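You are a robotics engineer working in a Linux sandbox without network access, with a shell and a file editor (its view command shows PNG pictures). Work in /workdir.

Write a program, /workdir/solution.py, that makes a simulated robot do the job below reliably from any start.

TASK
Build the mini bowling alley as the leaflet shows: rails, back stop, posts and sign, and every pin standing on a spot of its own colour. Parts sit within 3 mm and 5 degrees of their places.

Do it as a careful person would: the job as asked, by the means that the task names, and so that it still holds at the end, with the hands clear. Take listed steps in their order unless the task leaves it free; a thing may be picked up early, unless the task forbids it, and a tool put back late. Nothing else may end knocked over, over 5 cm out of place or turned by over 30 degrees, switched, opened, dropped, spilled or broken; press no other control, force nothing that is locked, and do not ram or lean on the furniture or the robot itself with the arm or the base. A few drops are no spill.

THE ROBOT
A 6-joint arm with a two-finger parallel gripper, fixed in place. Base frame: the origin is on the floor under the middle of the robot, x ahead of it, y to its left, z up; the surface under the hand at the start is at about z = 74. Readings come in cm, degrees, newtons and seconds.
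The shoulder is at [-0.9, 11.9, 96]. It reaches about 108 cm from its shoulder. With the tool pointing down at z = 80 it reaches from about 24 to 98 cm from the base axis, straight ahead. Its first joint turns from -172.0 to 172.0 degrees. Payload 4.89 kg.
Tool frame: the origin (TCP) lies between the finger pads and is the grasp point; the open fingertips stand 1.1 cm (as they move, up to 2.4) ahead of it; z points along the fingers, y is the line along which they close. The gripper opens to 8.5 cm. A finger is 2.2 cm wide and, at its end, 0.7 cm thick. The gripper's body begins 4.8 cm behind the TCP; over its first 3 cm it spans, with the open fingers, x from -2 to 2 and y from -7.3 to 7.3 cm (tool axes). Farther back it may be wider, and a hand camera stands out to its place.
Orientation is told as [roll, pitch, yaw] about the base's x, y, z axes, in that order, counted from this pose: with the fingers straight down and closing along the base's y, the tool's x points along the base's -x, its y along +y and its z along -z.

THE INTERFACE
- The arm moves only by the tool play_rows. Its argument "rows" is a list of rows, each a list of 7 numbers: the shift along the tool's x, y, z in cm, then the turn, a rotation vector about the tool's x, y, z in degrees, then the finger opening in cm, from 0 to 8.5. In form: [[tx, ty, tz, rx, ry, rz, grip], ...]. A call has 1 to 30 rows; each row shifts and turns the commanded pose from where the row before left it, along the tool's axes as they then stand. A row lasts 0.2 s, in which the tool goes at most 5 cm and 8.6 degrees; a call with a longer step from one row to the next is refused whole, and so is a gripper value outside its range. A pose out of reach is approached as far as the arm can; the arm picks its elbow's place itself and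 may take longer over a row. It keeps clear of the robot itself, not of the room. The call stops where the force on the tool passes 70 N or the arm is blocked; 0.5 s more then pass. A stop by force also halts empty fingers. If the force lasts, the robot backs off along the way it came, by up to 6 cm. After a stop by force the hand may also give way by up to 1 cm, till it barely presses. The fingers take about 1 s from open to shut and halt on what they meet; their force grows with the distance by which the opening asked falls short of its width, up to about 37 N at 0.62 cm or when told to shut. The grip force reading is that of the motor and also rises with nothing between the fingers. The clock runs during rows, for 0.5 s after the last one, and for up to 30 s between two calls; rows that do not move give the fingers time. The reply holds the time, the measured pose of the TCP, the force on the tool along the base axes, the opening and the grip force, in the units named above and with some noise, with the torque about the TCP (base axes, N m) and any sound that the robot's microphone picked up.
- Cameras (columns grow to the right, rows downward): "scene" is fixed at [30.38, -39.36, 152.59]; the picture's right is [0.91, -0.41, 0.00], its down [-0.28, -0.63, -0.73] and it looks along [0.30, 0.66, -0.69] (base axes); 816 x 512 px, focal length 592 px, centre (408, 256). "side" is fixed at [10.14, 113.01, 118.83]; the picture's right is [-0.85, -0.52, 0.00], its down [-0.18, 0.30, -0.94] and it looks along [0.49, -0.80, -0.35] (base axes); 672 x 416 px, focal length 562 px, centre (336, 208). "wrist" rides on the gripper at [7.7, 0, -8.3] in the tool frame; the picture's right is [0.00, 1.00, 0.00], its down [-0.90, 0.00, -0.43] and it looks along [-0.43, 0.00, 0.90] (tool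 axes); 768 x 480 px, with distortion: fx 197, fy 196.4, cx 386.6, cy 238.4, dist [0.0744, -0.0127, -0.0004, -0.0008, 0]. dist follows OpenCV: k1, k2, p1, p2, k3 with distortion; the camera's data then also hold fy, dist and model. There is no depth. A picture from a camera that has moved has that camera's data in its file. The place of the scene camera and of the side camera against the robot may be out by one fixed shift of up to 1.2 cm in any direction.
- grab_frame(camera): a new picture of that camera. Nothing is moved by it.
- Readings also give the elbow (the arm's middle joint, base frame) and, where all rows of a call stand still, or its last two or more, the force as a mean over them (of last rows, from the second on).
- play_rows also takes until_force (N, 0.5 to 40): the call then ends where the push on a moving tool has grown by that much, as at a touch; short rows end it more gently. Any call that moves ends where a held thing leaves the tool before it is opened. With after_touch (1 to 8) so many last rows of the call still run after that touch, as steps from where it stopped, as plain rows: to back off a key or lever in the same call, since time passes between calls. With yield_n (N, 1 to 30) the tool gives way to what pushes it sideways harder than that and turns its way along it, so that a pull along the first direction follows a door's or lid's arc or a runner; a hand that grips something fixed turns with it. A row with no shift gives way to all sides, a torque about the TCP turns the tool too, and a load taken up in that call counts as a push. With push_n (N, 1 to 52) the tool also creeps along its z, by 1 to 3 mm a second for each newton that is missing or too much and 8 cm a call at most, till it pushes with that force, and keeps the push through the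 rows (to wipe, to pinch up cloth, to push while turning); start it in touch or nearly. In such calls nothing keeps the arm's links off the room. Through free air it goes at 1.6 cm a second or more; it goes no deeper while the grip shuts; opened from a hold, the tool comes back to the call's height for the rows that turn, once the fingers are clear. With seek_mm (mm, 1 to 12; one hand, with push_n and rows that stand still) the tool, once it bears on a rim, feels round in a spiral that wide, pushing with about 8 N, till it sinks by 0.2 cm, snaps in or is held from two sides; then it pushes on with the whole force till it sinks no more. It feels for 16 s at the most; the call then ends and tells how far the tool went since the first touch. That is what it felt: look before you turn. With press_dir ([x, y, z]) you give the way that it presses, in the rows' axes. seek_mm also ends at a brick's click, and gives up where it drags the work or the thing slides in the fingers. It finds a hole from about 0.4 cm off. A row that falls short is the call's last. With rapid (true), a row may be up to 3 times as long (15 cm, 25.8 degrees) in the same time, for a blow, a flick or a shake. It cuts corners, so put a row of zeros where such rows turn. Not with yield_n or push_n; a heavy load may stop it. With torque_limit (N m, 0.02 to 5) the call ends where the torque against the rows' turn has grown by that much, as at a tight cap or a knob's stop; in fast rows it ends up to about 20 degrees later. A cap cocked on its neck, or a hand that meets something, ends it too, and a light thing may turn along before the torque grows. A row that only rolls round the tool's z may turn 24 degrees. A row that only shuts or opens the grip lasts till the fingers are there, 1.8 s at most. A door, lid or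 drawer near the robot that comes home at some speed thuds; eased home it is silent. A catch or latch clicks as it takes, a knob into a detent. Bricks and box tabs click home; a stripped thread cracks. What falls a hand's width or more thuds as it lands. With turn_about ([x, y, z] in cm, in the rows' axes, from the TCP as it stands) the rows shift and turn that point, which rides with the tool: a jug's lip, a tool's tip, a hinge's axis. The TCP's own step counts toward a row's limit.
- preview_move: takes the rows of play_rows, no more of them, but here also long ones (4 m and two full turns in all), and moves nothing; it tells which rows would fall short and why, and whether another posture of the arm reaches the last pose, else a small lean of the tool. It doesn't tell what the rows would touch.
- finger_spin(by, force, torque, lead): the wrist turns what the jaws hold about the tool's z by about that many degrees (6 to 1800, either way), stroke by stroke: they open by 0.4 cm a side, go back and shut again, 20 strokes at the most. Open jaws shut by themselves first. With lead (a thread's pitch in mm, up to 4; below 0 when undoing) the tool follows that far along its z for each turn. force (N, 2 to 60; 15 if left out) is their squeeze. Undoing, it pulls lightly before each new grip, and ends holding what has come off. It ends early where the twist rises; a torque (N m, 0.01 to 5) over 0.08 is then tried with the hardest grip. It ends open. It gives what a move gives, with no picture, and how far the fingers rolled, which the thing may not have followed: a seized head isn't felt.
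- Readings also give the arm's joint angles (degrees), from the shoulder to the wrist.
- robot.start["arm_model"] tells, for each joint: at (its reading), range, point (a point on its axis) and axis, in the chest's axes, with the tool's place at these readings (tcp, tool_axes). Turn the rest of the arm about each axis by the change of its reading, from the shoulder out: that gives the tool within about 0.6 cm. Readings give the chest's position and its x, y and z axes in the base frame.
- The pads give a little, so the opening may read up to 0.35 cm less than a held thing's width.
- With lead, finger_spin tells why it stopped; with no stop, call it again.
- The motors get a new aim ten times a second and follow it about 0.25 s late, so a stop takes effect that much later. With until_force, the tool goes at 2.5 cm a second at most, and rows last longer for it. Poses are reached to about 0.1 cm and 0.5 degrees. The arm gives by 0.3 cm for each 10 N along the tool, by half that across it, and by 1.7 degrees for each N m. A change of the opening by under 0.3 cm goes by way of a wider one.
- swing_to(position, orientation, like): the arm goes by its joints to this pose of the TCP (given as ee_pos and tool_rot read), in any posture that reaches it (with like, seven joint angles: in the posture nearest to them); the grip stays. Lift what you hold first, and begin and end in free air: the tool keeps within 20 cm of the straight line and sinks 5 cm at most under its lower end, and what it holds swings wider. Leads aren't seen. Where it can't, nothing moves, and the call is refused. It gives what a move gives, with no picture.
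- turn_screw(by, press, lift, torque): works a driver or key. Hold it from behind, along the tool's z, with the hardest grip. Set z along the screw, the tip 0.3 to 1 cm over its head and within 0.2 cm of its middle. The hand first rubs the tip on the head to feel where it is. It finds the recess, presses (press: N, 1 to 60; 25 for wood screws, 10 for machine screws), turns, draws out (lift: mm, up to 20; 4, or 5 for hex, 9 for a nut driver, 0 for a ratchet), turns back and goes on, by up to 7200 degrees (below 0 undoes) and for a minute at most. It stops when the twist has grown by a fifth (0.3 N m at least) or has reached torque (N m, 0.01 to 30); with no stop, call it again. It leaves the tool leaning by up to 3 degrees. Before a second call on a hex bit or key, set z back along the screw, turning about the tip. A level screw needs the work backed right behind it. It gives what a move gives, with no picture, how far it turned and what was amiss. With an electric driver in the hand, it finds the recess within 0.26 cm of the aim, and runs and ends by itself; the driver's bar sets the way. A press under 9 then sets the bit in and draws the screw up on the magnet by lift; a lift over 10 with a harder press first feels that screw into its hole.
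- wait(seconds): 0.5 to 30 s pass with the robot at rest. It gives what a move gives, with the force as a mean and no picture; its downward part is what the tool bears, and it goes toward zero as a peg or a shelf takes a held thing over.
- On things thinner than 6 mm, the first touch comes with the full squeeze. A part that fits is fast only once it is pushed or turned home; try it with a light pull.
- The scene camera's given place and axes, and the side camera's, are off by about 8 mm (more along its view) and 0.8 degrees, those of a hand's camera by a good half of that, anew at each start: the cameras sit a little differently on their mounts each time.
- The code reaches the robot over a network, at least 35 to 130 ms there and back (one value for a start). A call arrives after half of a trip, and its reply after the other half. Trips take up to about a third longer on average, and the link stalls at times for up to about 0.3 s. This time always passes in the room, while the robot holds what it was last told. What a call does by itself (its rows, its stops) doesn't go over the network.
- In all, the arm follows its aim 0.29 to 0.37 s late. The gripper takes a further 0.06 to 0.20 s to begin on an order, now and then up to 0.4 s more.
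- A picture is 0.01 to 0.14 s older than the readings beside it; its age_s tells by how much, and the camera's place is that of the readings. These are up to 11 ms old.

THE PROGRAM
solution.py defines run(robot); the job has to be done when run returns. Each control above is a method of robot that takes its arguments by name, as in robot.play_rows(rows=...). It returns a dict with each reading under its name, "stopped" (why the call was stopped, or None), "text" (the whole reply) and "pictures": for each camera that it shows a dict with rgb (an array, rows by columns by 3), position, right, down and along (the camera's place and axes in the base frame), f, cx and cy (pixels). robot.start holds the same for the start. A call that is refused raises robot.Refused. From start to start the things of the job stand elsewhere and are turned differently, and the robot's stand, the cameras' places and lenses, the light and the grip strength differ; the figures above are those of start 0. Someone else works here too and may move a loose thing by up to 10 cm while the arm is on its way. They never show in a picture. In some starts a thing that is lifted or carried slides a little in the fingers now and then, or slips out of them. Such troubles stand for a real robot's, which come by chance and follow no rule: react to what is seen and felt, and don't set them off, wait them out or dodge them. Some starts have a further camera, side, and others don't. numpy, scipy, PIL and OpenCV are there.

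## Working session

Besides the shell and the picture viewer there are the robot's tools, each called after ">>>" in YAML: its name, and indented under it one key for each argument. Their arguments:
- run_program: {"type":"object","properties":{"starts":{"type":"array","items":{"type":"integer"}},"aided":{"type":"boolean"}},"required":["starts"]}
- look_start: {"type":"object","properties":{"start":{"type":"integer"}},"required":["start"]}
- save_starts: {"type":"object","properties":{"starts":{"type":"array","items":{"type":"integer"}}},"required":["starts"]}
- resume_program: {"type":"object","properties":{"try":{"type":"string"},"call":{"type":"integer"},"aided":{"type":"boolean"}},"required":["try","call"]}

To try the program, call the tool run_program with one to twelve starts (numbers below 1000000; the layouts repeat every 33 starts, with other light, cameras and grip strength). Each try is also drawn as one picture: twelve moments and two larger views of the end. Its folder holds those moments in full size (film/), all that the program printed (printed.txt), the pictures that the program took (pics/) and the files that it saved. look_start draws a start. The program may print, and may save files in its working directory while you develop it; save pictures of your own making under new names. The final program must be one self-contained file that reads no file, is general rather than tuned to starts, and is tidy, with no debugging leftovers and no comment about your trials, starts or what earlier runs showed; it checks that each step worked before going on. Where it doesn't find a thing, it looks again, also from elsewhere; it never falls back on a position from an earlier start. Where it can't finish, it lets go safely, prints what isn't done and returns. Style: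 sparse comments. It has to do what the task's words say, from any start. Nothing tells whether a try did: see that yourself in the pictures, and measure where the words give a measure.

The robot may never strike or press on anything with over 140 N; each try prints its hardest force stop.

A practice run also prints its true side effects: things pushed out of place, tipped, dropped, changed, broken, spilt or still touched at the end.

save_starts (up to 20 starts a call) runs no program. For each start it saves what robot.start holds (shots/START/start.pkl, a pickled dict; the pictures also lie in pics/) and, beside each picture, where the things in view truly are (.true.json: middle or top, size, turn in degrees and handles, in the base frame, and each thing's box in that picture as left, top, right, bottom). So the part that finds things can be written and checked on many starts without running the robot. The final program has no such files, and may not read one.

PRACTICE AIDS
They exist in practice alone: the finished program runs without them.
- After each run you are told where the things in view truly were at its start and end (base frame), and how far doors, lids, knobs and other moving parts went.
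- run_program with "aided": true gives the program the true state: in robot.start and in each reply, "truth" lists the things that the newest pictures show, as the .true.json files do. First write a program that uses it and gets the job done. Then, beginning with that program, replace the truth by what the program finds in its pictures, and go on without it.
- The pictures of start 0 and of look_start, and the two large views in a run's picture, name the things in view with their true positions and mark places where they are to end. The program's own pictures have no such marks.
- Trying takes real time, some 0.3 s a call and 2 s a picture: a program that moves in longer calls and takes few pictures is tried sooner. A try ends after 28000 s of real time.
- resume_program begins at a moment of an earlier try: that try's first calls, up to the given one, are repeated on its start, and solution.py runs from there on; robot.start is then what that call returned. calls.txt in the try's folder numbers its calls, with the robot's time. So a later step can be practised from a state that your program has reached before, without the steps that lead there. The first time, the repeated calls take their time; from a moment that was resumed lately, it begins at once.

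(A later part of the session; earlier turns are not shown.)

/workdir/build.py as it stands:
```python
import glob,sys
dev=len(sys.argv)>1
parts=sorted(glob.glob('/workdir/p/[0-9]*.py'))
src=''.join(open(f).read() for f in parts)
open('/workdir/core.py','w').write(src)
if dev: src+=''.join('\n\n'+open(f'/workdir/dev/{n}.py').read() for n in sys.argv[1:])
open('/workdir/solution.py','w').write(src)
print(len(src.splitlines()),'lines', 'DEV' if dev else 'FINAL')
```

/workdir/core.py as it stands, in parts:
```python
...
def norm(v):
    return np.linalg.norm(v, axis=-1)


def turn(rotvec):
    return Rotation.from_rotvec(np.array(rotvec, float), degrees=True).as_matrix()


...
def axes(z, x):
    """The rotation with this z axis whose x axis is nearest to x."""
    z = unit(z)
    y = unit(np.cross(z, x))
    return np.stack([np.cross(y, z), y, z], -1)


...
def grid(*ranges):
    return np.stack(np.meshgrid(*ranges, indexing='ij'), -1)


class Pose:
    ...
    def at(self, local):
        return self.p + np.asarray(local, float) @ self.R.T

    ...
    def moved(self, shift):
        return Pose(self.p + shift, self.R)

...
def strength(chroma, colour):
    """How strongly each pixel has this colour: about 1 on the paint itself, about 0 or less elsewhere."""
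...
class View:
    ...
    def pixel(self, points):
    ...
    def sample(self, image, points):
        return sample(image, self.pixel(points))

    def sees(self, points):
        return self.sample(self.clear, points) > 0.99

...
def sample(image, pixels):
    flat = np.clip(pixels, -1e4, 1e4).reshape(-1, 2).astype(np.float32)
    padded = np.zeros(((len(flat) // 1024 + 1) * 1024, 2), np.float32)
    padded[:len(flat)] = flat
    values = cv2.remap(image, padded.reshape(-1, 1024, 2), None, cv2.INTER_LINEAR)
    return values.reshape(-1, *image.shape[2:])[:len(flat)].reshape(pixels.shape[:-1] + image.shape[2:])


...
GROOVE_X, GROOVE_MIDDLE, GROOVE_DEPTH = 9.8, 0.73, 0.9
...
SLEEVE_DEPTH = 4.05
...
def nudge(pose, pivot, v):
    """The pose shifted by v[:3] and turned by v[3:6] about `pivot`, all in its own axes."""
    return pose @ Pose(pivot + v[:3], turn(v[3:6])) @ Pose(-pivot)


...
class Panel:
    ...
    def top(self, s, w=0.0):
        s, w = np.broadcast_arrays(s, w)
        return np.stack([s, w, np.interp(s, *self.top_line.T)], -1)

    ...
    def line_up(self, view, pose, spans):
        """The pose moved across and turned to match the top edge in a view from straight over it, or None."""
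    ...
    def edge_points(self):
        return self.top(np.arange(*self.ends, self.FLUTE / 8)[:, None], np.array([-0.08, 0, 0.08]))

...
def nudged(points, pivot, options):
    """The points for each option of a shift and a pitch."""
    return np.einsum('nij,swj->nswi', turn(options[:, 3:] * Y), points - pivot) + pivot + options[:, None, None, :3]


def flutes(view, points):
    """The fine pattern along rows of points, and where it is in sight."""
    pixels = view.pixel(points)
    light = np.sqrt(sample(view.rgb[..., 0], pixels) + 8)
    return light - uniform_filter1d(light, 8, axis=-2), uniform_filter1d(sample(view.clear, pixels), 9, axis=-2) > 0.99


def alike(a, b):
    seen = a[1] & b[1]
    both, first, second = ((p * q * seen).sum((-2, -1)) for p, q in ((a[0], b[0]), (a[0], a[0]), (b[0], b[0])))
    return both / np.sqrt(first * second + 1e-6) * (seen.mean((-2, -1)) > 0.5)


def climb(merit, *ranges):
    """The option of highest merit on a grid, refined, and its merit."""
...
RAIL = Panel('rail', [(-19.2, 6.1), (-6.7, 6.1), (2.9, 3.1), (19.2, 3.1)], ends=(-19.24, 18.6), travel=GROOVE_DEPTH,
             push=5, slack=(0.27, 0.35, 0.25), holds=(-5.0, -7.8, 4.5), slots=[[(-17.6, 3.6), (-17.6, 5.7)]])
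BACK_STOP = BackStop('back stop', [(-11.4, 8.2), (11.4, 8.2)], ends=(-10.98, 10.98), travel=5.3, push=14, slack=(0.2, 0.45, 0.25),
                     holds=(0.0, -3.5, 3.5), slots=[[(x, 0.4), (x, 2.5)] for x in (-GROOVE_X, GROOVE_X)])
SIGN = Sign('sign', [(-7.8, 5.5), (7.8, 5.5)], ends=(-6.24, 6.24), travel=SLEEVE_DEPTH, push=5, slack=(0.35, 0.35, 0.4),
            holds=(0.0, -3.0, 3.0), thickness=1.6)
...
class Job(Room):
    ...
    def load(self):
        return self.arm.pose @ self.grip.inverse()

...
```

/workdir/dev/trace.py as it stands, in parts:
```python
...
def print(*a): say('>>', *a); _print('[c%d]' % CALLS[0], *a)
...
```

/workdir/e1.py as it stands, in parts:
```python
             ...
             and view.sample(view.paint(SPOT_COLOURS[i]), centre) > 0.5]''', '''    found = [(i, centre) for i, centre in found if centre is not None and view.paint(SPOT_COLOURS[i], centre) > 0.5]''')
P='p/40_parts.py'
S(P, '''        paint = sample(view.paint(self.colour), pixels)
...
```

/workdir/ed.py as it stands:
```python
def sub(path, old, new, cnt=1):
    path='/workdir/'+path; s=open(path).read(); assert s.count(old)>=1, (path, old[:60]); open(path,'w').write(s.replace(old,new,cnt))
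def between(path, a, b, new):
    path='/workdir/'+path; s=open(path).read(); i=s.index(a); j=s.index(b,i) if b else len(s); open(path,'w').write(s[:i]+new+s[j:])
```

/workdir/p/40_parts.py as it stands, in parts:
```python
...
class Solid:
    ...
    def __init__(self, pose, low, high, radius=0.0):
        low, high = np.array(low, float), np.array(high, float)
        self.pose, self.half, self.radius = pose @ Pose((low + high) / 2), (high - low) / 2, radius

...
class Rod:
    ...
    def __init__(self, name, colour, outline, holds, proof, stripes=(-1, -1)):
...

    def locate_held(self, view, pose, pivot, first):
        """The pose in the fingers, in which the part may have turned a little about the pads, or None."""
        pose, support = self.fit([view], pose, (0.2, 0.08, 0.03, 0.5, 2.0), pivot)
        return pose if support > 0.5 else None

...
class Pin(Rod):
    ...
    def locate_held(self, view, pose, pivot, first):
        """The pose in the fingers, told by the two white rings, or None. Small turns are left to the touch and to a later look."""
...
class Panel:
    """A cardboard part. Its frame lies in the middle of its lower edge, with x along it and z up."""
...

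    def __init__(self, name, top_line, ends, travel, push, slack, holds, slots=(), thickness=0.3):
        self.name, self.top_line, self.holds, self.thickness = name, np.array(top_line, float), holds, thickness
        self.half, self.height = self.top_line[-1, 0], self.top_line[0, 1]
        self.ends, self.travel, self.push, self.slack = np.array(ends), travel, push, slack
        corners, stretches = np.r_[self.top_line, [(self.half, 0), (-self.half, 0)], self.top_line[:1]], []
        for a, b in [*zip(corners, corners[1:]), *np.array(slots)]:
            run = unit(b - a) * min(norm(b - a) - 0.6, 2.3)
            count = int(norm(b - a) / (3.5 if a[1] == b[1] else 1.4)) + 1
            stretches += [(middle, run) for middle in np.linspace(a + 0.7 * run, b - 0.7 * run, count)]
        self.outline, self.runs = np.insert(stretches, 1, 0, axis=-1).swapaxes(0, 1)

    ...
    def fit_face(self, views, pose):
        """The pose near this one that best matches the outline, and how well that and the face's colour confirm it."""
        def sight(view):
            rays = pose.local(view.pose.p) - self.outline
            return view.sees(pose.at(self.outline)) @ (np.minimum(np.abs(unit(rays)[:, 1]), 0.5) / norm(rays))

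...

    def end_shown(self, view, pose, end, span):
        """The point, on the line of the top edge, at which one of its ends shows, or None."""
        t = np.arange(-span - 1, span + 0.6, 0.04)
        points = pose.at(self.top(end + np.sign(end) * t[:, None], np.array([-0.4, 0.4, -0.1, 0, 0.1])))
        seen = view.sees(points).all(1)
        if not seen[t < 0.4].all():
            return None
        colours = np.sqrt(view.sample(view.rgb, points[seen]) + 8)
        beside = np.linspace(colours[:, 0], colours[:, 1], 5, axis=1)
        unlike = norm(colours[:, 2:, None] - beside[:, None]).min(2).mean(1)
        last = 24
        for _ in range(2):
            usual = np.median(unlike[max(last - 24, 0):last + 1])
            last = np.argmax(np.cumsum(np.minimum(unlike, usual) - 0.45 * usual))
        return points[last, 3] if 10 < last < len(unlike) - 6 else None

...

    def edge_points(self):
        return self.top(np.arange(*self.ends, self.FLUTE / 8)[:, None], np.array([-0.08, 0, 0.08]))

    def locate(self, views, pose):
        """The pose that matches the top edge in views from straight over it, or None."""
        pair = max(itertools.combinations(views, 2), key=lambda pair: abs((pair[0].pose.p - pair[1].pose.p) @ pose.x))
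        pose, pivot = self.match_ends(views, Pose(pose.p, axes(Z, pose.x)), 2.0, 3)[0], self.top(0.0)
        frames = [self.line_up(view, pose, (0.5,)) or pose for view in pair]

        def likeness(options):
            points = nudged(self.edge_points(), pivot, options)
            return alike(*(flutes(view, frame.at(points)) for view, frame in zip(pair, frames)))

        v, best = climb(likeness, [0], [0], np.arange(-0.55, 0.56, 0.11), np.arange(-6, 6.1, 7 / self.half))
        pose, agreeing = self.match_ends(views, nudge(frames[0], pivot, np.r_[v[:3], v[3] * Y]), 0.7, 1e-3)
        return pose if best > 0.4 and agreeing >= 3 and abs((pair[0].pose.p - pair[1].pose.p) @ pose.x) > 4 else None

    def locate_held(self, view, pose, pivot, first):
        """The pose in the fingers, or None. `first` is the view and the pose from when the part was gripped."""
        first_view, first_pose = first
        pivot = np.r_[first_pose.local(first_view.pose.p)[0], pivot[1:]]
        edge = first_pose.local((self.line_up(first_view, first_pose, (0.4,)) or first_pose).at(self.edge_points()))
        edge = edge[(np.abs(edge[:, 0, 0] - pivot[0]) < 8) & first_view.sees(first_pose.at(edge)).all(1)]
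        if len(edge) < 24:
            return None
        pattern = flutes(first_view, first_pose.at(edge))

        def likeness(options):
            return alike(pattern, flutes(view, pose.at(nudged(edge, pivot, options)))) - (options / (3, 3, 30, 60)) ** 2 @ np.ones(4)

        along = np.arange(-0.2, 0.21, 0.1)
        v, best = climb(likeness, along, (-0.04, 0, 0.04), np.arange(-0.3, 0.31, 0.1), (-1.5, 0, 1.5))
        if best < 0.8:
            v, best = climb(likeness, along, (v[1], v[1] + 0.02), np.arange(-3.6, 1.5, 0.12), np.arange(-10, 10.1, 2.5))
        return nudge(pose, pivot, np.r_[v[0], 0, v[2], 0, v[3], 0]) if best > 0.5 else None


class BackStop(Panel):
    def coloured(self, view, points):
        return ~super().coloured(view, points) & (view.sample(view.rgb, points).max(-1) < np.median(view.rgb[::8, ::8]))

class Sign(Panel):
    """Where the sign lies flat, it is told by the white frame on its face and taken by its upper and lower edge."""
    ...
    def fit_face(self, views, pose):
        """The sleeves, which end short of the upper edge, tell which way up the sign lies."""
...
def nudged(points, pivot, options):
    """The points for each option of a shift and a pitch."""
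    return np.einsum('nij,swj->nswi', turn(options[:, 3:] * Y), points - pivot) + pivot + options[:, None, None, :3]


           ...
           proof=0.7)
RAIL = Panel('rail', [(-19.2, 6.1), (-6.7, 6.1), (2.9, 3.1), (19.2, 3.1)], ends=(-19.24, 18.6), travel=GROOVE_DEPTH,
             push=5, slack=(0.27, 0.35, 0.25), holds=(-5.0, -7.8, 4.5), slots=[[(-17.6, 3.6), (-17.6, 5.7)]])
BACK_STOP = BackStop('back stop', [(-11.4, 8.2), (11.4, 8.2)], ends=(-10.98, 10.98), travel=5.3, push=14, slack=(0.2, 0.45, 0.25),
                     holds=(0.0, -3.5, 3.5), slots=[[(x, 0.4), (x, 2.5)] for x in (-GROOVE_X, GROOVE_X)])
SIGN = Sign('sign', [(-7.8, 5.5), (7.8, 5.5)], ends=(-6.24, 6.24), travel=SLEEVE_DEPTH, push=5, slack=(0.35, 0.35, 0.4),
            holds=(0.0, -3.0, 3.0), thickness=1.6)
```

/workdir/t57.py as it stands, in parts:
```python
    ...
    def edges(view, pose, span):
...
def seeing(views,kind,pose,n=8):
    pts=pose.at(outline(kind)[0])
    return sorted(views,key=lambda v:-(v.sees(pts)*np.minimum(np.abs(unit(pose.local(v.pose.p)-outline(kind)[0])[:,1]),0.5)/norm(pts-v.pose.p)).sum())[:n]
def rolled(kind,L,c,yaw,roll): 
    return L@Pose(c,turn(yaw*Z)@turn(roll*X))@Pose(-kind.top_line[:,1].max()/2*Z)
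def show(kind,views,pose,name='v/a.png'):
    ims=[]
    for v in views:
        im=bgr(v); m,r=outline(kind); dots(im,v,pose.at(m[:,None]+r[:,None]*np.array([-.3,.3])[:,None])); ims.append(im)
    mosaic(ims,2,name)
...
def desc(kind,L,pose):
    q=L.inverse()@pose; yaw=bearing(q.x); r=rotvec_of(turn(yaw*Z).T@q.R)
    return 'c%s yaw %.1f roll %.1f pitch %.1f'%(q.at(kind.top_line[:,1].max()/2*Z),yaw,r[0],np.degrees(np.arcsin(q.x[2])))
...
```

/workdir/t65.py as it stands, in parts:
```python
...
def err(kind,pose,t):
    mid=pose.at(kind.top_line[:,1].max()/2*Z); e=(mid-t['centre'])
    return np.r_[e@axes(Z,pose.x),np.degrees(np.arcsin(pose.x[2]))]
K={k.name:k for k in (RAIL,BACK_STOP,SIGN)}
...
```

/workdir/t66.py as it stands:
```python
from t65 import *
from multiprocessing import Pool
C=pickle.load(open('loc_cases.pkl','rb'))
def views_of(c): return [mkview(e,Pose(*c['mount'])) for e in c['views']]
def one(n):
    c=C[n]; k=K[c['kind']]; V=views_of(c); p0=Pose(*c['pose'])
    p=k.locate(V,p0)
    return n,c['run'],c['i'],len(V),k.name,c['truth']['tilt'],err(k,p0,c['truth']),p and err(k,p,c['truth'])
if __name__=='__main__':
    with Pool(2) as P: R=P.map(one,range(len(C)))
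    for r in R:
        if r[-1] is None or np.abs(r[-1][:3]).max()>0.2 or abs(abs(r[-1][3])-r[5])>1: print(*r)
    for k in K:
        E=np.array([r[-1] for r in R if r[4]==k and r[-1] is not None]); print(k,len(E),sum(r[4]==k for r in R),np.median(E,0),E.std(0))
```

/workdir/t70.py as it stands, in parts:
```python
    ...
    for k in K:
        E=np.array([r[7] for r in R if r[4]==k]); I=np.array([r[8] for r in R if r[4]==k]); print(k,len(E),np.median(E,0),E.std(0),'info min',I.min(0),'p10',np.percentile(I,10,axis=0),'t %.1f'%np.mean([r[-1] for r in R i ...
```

```bash
cd /workdir; cat > t71.py <<'EOF'
from t66 import *
CRESTS={RAIL:np.interp(np.arange(47),[0,13,26,46],[-16.42,-6.48,3.1,18.42]),BACK_STOP:np.linspace(-10.72,10.72,29),SIGN:np.linspace(-5.64,5.64,16)}
def locate(self, views, pose, dbg=False):
    pose, pivot = Pose(pose.p, axes(Z, pose.x)), self.top(0.0)
    frames = [self.line_up(view, pose, (0.5,)) or pose for view in views]
    c=CRESTS[self]; crests=np.r_[c[0]-self.FLUTE,c,c[-1]+self.FLUTE]
    points=self.top((crests[:,None]+self.FLUTE*np.array([-0.5,0,0.5]))[...,None],np.array([-0.07,0.07]))
    def shown(options):
        P=nudged(points.reshape(-1,2,3),pivot,options).reshape(-1,*points.shape)
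        out=[]
        for v,f in zip(views,frames):
            px=v.pixel(f.at(P)); L=np.sqrt(sample(v.rgb[...,0],px)+8).mean(-1)
            out.append((L[...,1:2]-L[...,::2])*(sample(v.clear,px[...,1:2,0,:])>0.99))
        return np.array(out)
    def match(options): return shown(options)[:,:,1:-1].mean((0,2,3))-(options[:,3]/PP)**2
    found=[]
    for h in (-1.1,0,1.1):
        v,best=climb(match,np.arange(-0.33,0.34,0.13),[0],h+np.arange(-0.49,0.5,0.14),np.arange(-6,6.1,10/self.half))
        opts=v+np.outer(np.arange(-4,5)*self.FLUTE,[1,0,0,0])
        q=np.clip(shown(opts).min(-1)/(CAP*best),0,1)
        if dbg: print(v,best);
        share=q[...,1:-1].mean((0,2))
        ends=(q[...,[1,-2]]-q[...,[0,-1]]).mean((0,2))
        found+=[(e+SH*sh-PR*np.hypot(o[0]/2,o[2]),e,sh,best,o,qq) for e,sh,o,qq in zip(ends,share,opts,q.swapaxes(0,1))]
    found.sort(key=lambda f:-f[0])
    v0=found[0][4]; rival=[f for f in found if norm((f[4]-v0)[:3])>0.4][0]
    if dbg:
        for f in (found[0],rival): print(np.array(f[:4]),f[4],'\n',f[5][:,[0,1,2,3,-4,-3,-2,-1]])
    v,best=climb(match,*[x+d*np.array([-1,0,1]) for x,d in zip(v0,(0.05,0,0.08,3/self.half))])
    def likeness(options):
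        points = nudged(self.edge_points(), pivot, options)
        return alike(*(flutes(view, frame.at(points)) for view, frame in zip(views[-2:], frames[-2:])))
    v2,lk=climb(likeness,v[:1],[0],v[2]+np.array([-.1,0,.1]),v[3]+np.array([-1,0,1])*7/self.half)
    return nudge(frames[-1],pivot,np.r_[v[:3],v[3]*Y]),np.r_[found[0][:4],found[0][0]-rival[0],lk,v2[2]-v[2],v2[3]-v[3]]
CAP,SH,PR,PP=0.35,3,0.08,30
def one(a):
    n,pert=a; c=C[n]; k=K[c['kind']]; V=views_of(c)[-3:]; p0=Pose(*c['pose'])
    if pert:
        r=np.random.default_rng(n); p0=Pose(p0.p,axes(Z,p0.x)); e=err(k,p0,c['truth']); p0=p0@Pose([-e[0]+r.uniform(-2,2),0,-e[2]+r.uniform(-1.2,1.2)])
    t=time.time(); p,info=locate(k,V,p0)
    return n,c['run'],c['i'],len(V),k.name,c['truth']['tilt'],err(k,p0,c['truth']),err(k,p,c['truth']),info,time.time()-t
def late(c): return c['run'].startswith('024') and c['kind']=='rail' and c['i']>100
if __name__=='__main__':
    with Pool(2) as P: R=P.map(one,[(n,0) for n,c in enumerate(C) if not late(c)])
    for r in [r for r in R if np.abs(r[7][[0,2]]).max()>0.25 or r[8][4]<0.25][:14]: print(r[0],r[3],r[4],*r[7:-1])
    for k in K:
        E=np.array([r[7] for r in R if r[4]==k and r[5]==0]); I=np.array([r[8] for r in R if r[4]==k and r[5]==0]); print(k,len(E),np.median(E,0),E.std(0),'info min',I.min(0),'p10',np.percentile(I,10,axis=0),'stereo',np.median(E[:,2]+I[:,-2]),np.std(E[:,2]+I[:,-2]),np.median(E[:,3]-I[:,-1]),np.std(E[:,3]-I[:,-1]))
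    c=C[120]; locate(K[c['kind']],views_of(c),Pose(*c['pose']),1)
EOF
time python t71.py
```

```text
22 2 back stop [-0.04 -0.01  0.01  0.04] [ 3.24  0.38  0.96  2.38  0.04  0.96 -0.01 -0.15]
24 2 back stop [ 0.05 -0.11  0.06 -0.05] [ 3.24  0.37  0.96  2.87  0.    0.96  0.04 -0.06]
25 3 back stop [ 0.03 -0.11  0.05 -0.01] [ 3.38  0.49  0.97  2.7   0.21  0.97 -0.08  0.06]
43 2 back stop [ 0.03 -0.05 -0.05 -0.03] [3.5  0.59 0.98 2.69 0.21 0.98 0.   0.  ]
49 2 back stop [ 0.02 -0.03 -0.02  0.02] [ 3.28  0.4   0.96  2.82  0.1   0.97  0.   -0.06]
53 2 back stop [-0.02 -0.08 -0.05  0.04] [3.27 0.38 0.96 2.59 0.09 0.96 0.   0.09]
62 2 back stop [ 0.02 -0.07 -0.02  0.04] [ 3.52  0.61  0.98  2.84  0.25  0.97  0.   -0.15]
88 2 back stop [ 0.04 -0.05 -0.05 -0.08] [ 3.48  0.56  0.98  2.87  0.13  0.97 -0.06 -0.09]
96 2 rail [ 0.05 -0.09 -0.01  0.08] [ 3.23  0.31  0.97  2.37  0.24  0.92 -0.07  0.  ]
112 2 back stop [ 0.05 -0.05  0.02  0.02] [ 3.25  0.37  0.96  2.4   0.05  0.96  0.02 -0.06]
120 2 back stop [ 0.78 -0.06 -0.02  0.05] [ 3.51  0.61  0.98  2.4   0.22  0.96 -0.02 -0.21]
128 2 back stop [ 0.05 -0.09 -0.01  0.14] [ 3.47  0.57  0.98  2.81  0.14  0.97 -0.03  0.  ]
146 2 back stop [ 0.03 -0.08 -0.04  0.07] [ 3.49  0.57  0.98  2.9   0.15  0.98 -0.04 -0.06]
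148 2 back stop [ 0.81 -0.06 -0.05 -0.04] [ 3.25  0.42  0.95  2.61  0.    0.97 -0.01  0.09]
rail 113 [ 0.01 -0.11  0.01 -0.04] [0.07 0.03 0.03 0.07] info min [ 3.1   0.29  0.95  1.22  0.02  0.89 -0.12 -0.36] p10 [ 3.45  0.51  0.98  2.04  0.35  0.94 -0.02 -0.23] stereo 0.043002469298315305 0.06315160076855214 0.010416666666670099 0.1458737888438625
back stop 64 [ 0.03 -0.08 -0.01  0.02] [0.16 0.03 0.03 0.08] info min [ 3.24  0.37  0.95  2.15  0.    0.94 -0.08 -0.21] p10 [ 3.32  0.44  0.97  2.4   0.06  0.95 -0.04 -0.15] stereo -0.023471862914732355 0.043159955690241614 0.021929824561403077 0.13034532267509585
sign 40 [ 0.01  0.   -0.04  1.05] [0.03 0.04 0.04 0.89] info min [ 3.51  0.6   0.94  1.83  0.32  0.78  0.06 -0.99] p10 [ 3.68  0.75  0.98  2.03  0.51  0.94  0.07 -0.91] stereo 0.04558501236306228 0.04847764609263018 0.05769230769230804 0.2385803549283242
[-0.01  0.   -0.42 -0.17] 2.398301493209085
[-0.01  0.   -0.43 -0.08] 2.398928869622566
[-0.02  0.    1.47 -6.75] 0.5555268434055249
[3.51 0.61 0.98 2.4 ] [ 0.76  0.   -0.43 -0.08] 
 [[0.56 1.   1.   1.   1.   1.   0.   0.01]
 [0.   1.   1.   1.   1.   1.   1.   0.  ]]
[3.29 0.4  0.97 2.4 ] [-0.01  0.   -0.42 -0.17] 
 [[0.   0.54 1.   1.   1.   1.   1.   0.  ]
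 [0.   0.   1.   1.   1.   1.   1.   0.93]]
real	1m31.660s
user	2m38.433s
sys	0m11.182s
```

```bash
cd /workdir && python - <<'EOF'
from ed import sub as S, between as B
B('p/40_parts.py',"    def end_shown(self","    def locate_held(self, view, pose, pivot, first):\n        \"\"\"The pose in the fingers, or None. `first`",'''    def edge_points(self):
        return self.top(np.arange(*self.ends, self.FLUTE / 8)[:, None], np.array([-0.08, 0, 0.08]))

    def crests_shown(self, view, pose, options):
        """For each option of a nudge, how much brighter each flute's crest is than the troughs on its two sides."""
        points = self.top(np.add.outer(self.crests, self.FLUTE * np.array([-0.5, 0, 0.5]))[..., None], np.array([-0.07, 0.07]))
        pixels = view.pixel(pose.at(nudged(points, self.top(0.0), options)))
        light = np.sqrt(sample(view.rgb[..., 0], pixels) + 8).mean(-1)
        return (light[..., 1:2] - light[..., ::2]) * (sample(view.clear, pixels[..., 1, :, :]) > 0.99)

    def ends_shown(self, view, pose, options):
        """For each option of a nudge, how much more the top edge stands out just within its ends than just beyond them."""
        along = self.ends[:, None] + np.outer([-1, 1], np.linspace(-0.7, 0.7, 14))
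        points = pose.at(nudged(self.top(along[..., None], np.array([-0.4, 0.4, -0.1, 0, 0.1])), self.top(0.0), options))
        colours = np.sqrt(view.sample(view.rgb, points) + 8)
        beside = np.linspace(colours[..., :1, :], colours[..., 1:2, :], 5)
        unlike = norm(colours[..., 2:, :] - beside).min(0).mean(-1)
        within, beyond = unlike[..., :6].mean(-1), unlike[..., -6:].mean(-1)
        return ((within - beyond) / (within + beyond + 0.5) * view.sees(points).all((-2, -1))).mean(-1)

    def locate(self, views, pose):
        """The pose that matches the top edge in views from straight over it, or None.

        The flutes fix it but for whole periods, which the ends then tell.
        """
        pose, pivot, found = Pose(pose.p, axes(Z, pose.x)), self.top(0.0), []
        sights = sorted(((view, self.line_up(view, pose, (0.5,)) or pose) for view in views), key=lambda sight: sight[0].pose.p @ pose.x)
        if (sights[-1][0].pose.p - sights[0][0].pose.p) @ pose.x < 4:
            return None

        def match(options):
            return np.mean([self.crests_shown(*sight, options) for sight in sights], (0, 2, 3)) - (options[:, 3] / 30) ** 2

        def likeness(options):
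            return alike(*(flutes(view, frame.at(nudged(self.edge_points(), pivot, options))) for view, frame in (sights[0], sights[-1])))

        for rise in (-1.1, 0, 1.1):
            v, best = climb(match, np.arange(-0.33, 0.34, 0.13), [0], rise + np.arange(-0.49, 0.5, 0.14), np.arange(-6, 6.1, 10 / self.half))
            options = v + np.outer(np.arange(-4, 5), [self.FLUTE, 0, 0, 0])
            crests = np.mean([np.clip(3 * self.crests_shown(*sight, options).min(-1) / max(best, 1), 0, 1) for sight in sights], (0, 2))
            ends = np.mean([self.ends_shown(*sight, options) for sight in sights], 0)
            found += zip(crests + ends / 6 - norm(options[:, :3] * (0.5, 0, 1)) / 80, options)
        merit, v = max(found, key=lambda option: option[0])
        around = np.array([-1, 0, 1])
        v = climb(match, v[0] + 0.05 * around, [0], v[2] + 0.08 * around, v[3] + 3 / self.half * around)[0]
        v, best = climb(likeness, v[:1], [0], v[2] + 0.1 * around, v[3] + 7 / self.half * around)
        self.debug = merit, merit - max(m for m, o in found if norm((o - v)[:3]) > 0.5), best
        return nudge(sights[0][1], pivot, np.r_[v[:3], v[3] * Y]) if merit > 0.8 and best > 0.7 else None

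''')
S('p/40_parts.py',"def __init__(self, name, top_line, ends, travel,","def __init__(self, name, top_line, ends, crests, travel,")
S('p/40_parts.py',"""        self.ends, self.travel, self.push, self.slack = np.array(ends), travel, push, slack
""","""        self.ends, self.travel, self.push, self.slack = np.array(ends), travel, push, slack
        self.crests = np.interp(np.arange(max(crests) + 1), list(crests), list(crests.values()))
""")
S('p/40_parts.py',"""    return np.einsum('nij,swj->nswi', turn(options[:, 3:] * Y), points - pivot) + pivot + options[:, None, None, :3]
""","""    moved = (points - pivot).reshape(-1, 3) @ turn(-options[:, 3:] * Y) + pivot + options[:, None, :3]
    return moved.reshape(-1, *points.shape)
""")
B('p/40_parts.py',"RAIL = Panel(",None,'''RAIL = Panel('rail', [(-19.2, 6.1), (-6.7, 6.1), (2.9, 3.1), (19.2, 3.1)], ends=(-19.24, 18.6),
             crests={0: -16.42, 13: -6.48, 26: 3.1, 46: 18.42}, travel=GROOVE_DEPTH, push=5, slack=(0.27, 0.35, 0.25),
             holds=(-5.0, -7.8, 4.5), slots=[[(-17.6, 3.6), (-17.6, 5.7)]])
BACK_STOP = BackStop('back stop', [(-11.4, 8.2), (11.4, 8.2)], ends=(-10.98, 10.98), crests={0: -10.72, 28: 10.72}, travel=5.3,
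                     push=14, slack=(0.2, 0.45, 0.25), holds=(0.0, -3.5, 3.5),
                     slots=[[(x, 0.4), (x, 2.5)] for x in (-GROOVE_X, GROOVE_X)])
SIGN = Sign('sign', [(-7.8, 5.5), (7.8, 5.5)], ends=(-6.24, 6.24), crests={0: -5.64, 15: 5.64}, travel=SLEEVE_DEPTH, push=5,
            slack=(0.35, 0.35, 0.4), holds=(0.0, -3.0, 3.0), thickness=1.6)
''')
EOF
python build.py log trace; cat > t72.py <<'EOF'
from t66 import *
def one(a):
    n,pert=a; c=C[n]; k=K[c['kind']]; V=views_of(c)[-3:]; p0=Pose(*c['pose'])
    if pert:
        r=np.random.default_rng(n); p0=Pose(p0.p,axes(Z,p0.x)); e=err(k,p0,c['truth']); p0=p0@Pose([-e[0]+r.uniform(-2,2),0,-e[2]+r.uniform(-1.2,1.2)])
    t=time.time(); p=k.locate(V,p0)
    return n,c['run'],c['i'],len(V),k.name,c['truth']['tilt'],err(k,p0,c['truth']),err(k,p,c['truth']) if p else np.full(4,np.nan),np.array(k.debug),time.time()-t
def late(c): return c['run'].startswith('024') and c['kind']=='rail' and c['i']>100
if __name__=='__main__':
  for pert in (0,1):
    with Pool(2) as P: R=P.map(one,[(n,pert) for n,c in enumerate(C) if not late(c)])
    for r in [r for r in R if not np.abs(r[7][[0,2]]).max()<0.25 or r[8][1]<0.02][:12]: print(r[0],r[3],r[4],r[7],r[8]*(1,100,1))
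    for k in K:
        E=np.array([r[7] for r in R if r[4]==k and r[5]==0]); I=np.array([r[8]*(1,100,1) for r in R if r[4]==k and r[5]==0]); print(k,len(E),np.nanmedian(E,0),np.nanstd(E,0),'min',I.min(0),'p10',np.percentile(I,10,axis=0))
EOF
time python t72.py
```

```text
2142 lines DEV
17 2 rail [nan nan nan nan] [ 1.11 12.23  0.96]
59 2 rail [nan nan nan nan] [ 1.12 15.53  0.96]
113 2 sign [ 0.05  0.04  0.25 -0.02] [ 1.09 15.81  0.98]
117 2 rail [nan nan nan nan] [ 1.13 14.7   0.95]
143 2 rail [nan nan nan nan] [ 1.12 14.26  0.96]
rail 113 [ 0.01 -0.1   0.04  0.01] [0.03 0.03 0.06 0.14] min [1.03 7.66 0.91] p10 [ 1.08 10.44  0.94]
back stop 64 [ 0.03 -0.08 -0.02  0.01] [0.03 0.03 0.04 0.13] min [1.06 8.   0.94] p10 [1.08 9.43 0.96]
sign 40 [-0.01 -0.    0.05  0.1 ] [0.05 0.04 0.05 0.29] min [ 1.06 14.68  0.78] p10 [ 1.09 15.79  0.89]
17 2 rail [nan nan nan nan] [ 1.11 12.26  0.96]
59 2 rail [nan nan nan nan] [ 1.11 14.69  0.96]
117 2 rail [nan nan nan nan] [ 1.11 13.68  0.95]
143 2 rail [nan nan nan nan] [ 1.1  13.81  0.96]
rail 113 [ 0.01 -0.1   0.04  0.01] [0.03 0.03 0.06 0.14] min [1.05 8.28 0.91] p10 [ 1.07 10.17  0.94]
back stop 64 [ 0.03 -0.07 -0.03  0.01] [0.03 0.03 0.04 0.12] min [1.05 7.61 0.94] p10 [1.07 9.38 0.96]
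sign 40 [-0.01  0.    0.05  0.04] [0.05 0.04 0.05 0.21] min [ 1.04 12.49  0.86] p10 [ 1.07 13.84  0.93]
real	2m57.056s
user	4m46.169s
sys	0m36.059s
```

```bash
cd /workdir && python - <<'EOF'
from ed import sub as S
S('p/40_parts.py',"        self.debug = merit, merit - max(m for m, o in found if norm((o - v)[:3]) > 0.5), best\n","")
EOF
python build.py log trace; cat > t73.py <<'EOF'
from t57 import *
V,L,m=load('027_start21',idx=range(174,202))
t=[t for v in V for t in v.truth or [] if 'rail' in t['name'] and t['tilt']>5][0]; print(t)
for yaw in (92,-88):
  for roll in (66,-66):
    p=rolled(RAIL,Pose(),t['centre'],yaw,roll); q,s=RAIL.fit_face(V[4:],p); q2,s2=RAIL.fit_face(V[:4],p); print(yaw,roll,desc(RAIL,L,q),'%.2f'%s,desc(RAIL,L,q2),'%.2f'%s2)
    if s2>0.5: best=q2
show(RAIL,V[:4]+seeing(V[4:],RAIL,best,2),best)
EOF
python t73.py
```

```text
2141 lines DEV
{'name': 'side rail', 'centre': [48.6, 26.6, 75.4], 'size': [38.4, 0.3, 6.1], 'yaw': 92.0, 'tilt': 66, 'foot_top_z': [74.0, 76.8]}
92 66 c[-13.05   0.28  -0.83] yaw 93.9 roll 65.1 pitch -0.2 0.06 c[-13.06   0.29  -0.85] yaw 93.9 roll 65.2 pitch -0.1 0.23
92 -66 c[-13.15   0.38  -1.32] yaw 94.8 roll -88.6 pitch -0.7 0.08 c[-13.31   0.45  -0.84] yaw 94.5 roll -80.9 pitch 0.4 0.13
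-88 66 c[-12.82   0.37  -1.21] yaw -86.5 roll 96.6 pitch 1.1 0.11 c[-12.8    0.28  -1.2 ] yaw -87.0 roll 81.6 pitch 1.8 0.17
-88 -66 c[-12.98   0.18  -0.86] yaw -86.0 roll -65.3 pitch -0.0 0.18 c[-12.99   0.18  -0.85] yaw -86.1 roll -65.7 pitch -0.1 0.46Traceback (most recent call last):
  File "/workdir/t73.py", line 8, in <module>
    show(RAIL,V[:4]+seeing(V[4:],RAIL,best,2),best)
                                      ^^^^
NameError: name 'best' is not defined
```

View /workdir/v/a.png

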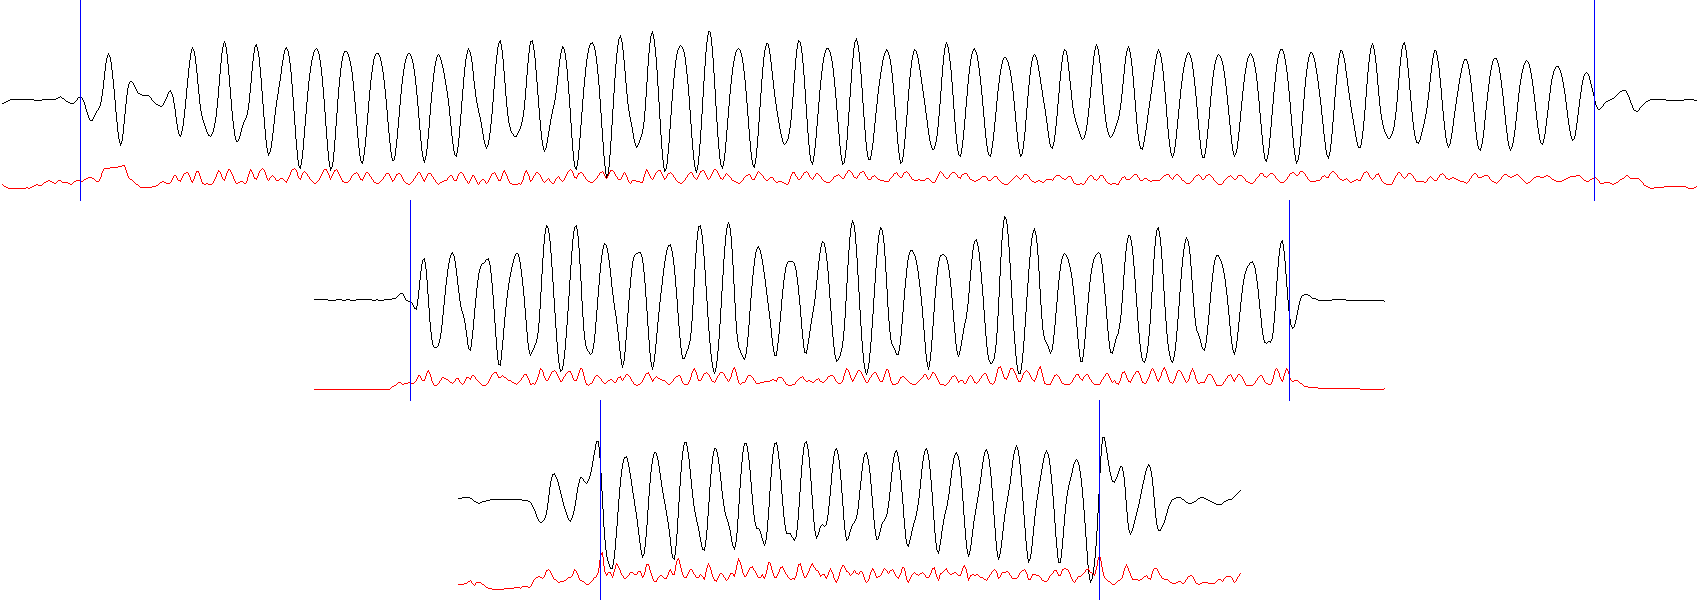

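```bash
cd /workdir && cat > t73.py <<'EOF'
from t57 import *
V,L,m=load('027_start21',idx=range(174,202))
t=[t for v in V for t in v.truth or [] if 'rail' in t['name'] and t['tilt']>5][0]
q,s=RAIL.fit_face(V[:4],rolled(RAIL,Pose(),t['centre'],-88,-66))
W=V[:2]+seeing(V[4:],RAIL,q,2)
face=q.at(RAIL.top(np.linspace(-16.7,16.7,14))[:, None] * grid([1], [1], [0.25, 0.5, 0.75])[0])
for v in V[:4]+seeing(V[4:],RAIL,q,6):
    c=v.sample(v.chroma,face)[v.sees(face)]; e=RAIL.edges(v,q,0.35); print(v.index,np.median(c,0),'%.2f'%np.median(strength(c,'wood')),len(e[3]),e[3].sum(),(np.abs(e[2])<0.12)[e[3]].sum())
show(RAIL,W,q)
EOF
python t73.py
```

```text
174 [ 0.16 -0.24] 0.41 30 30 30
175 [ 0.13 -0.24] 0.33 17 17 17
176 [ 0.16 -0.23] 0.39 28 28 28
177 [ 0.16 -0.23] 0.40 33 33 33
192 [ 0.13 -0.26] 0.34 38 38 37
189 [ 0.14 -0.23] 0.36 38 38 38
190 [ 0.16 -0.23] 0.39 36 36 36
188 [ 0.14 -0.23] 0.35 29 29 29
191 [ 0.15 -0.24] 0.39 29 29 29
187 [ 0.1  -0.26] 0.24 25 25 25
```

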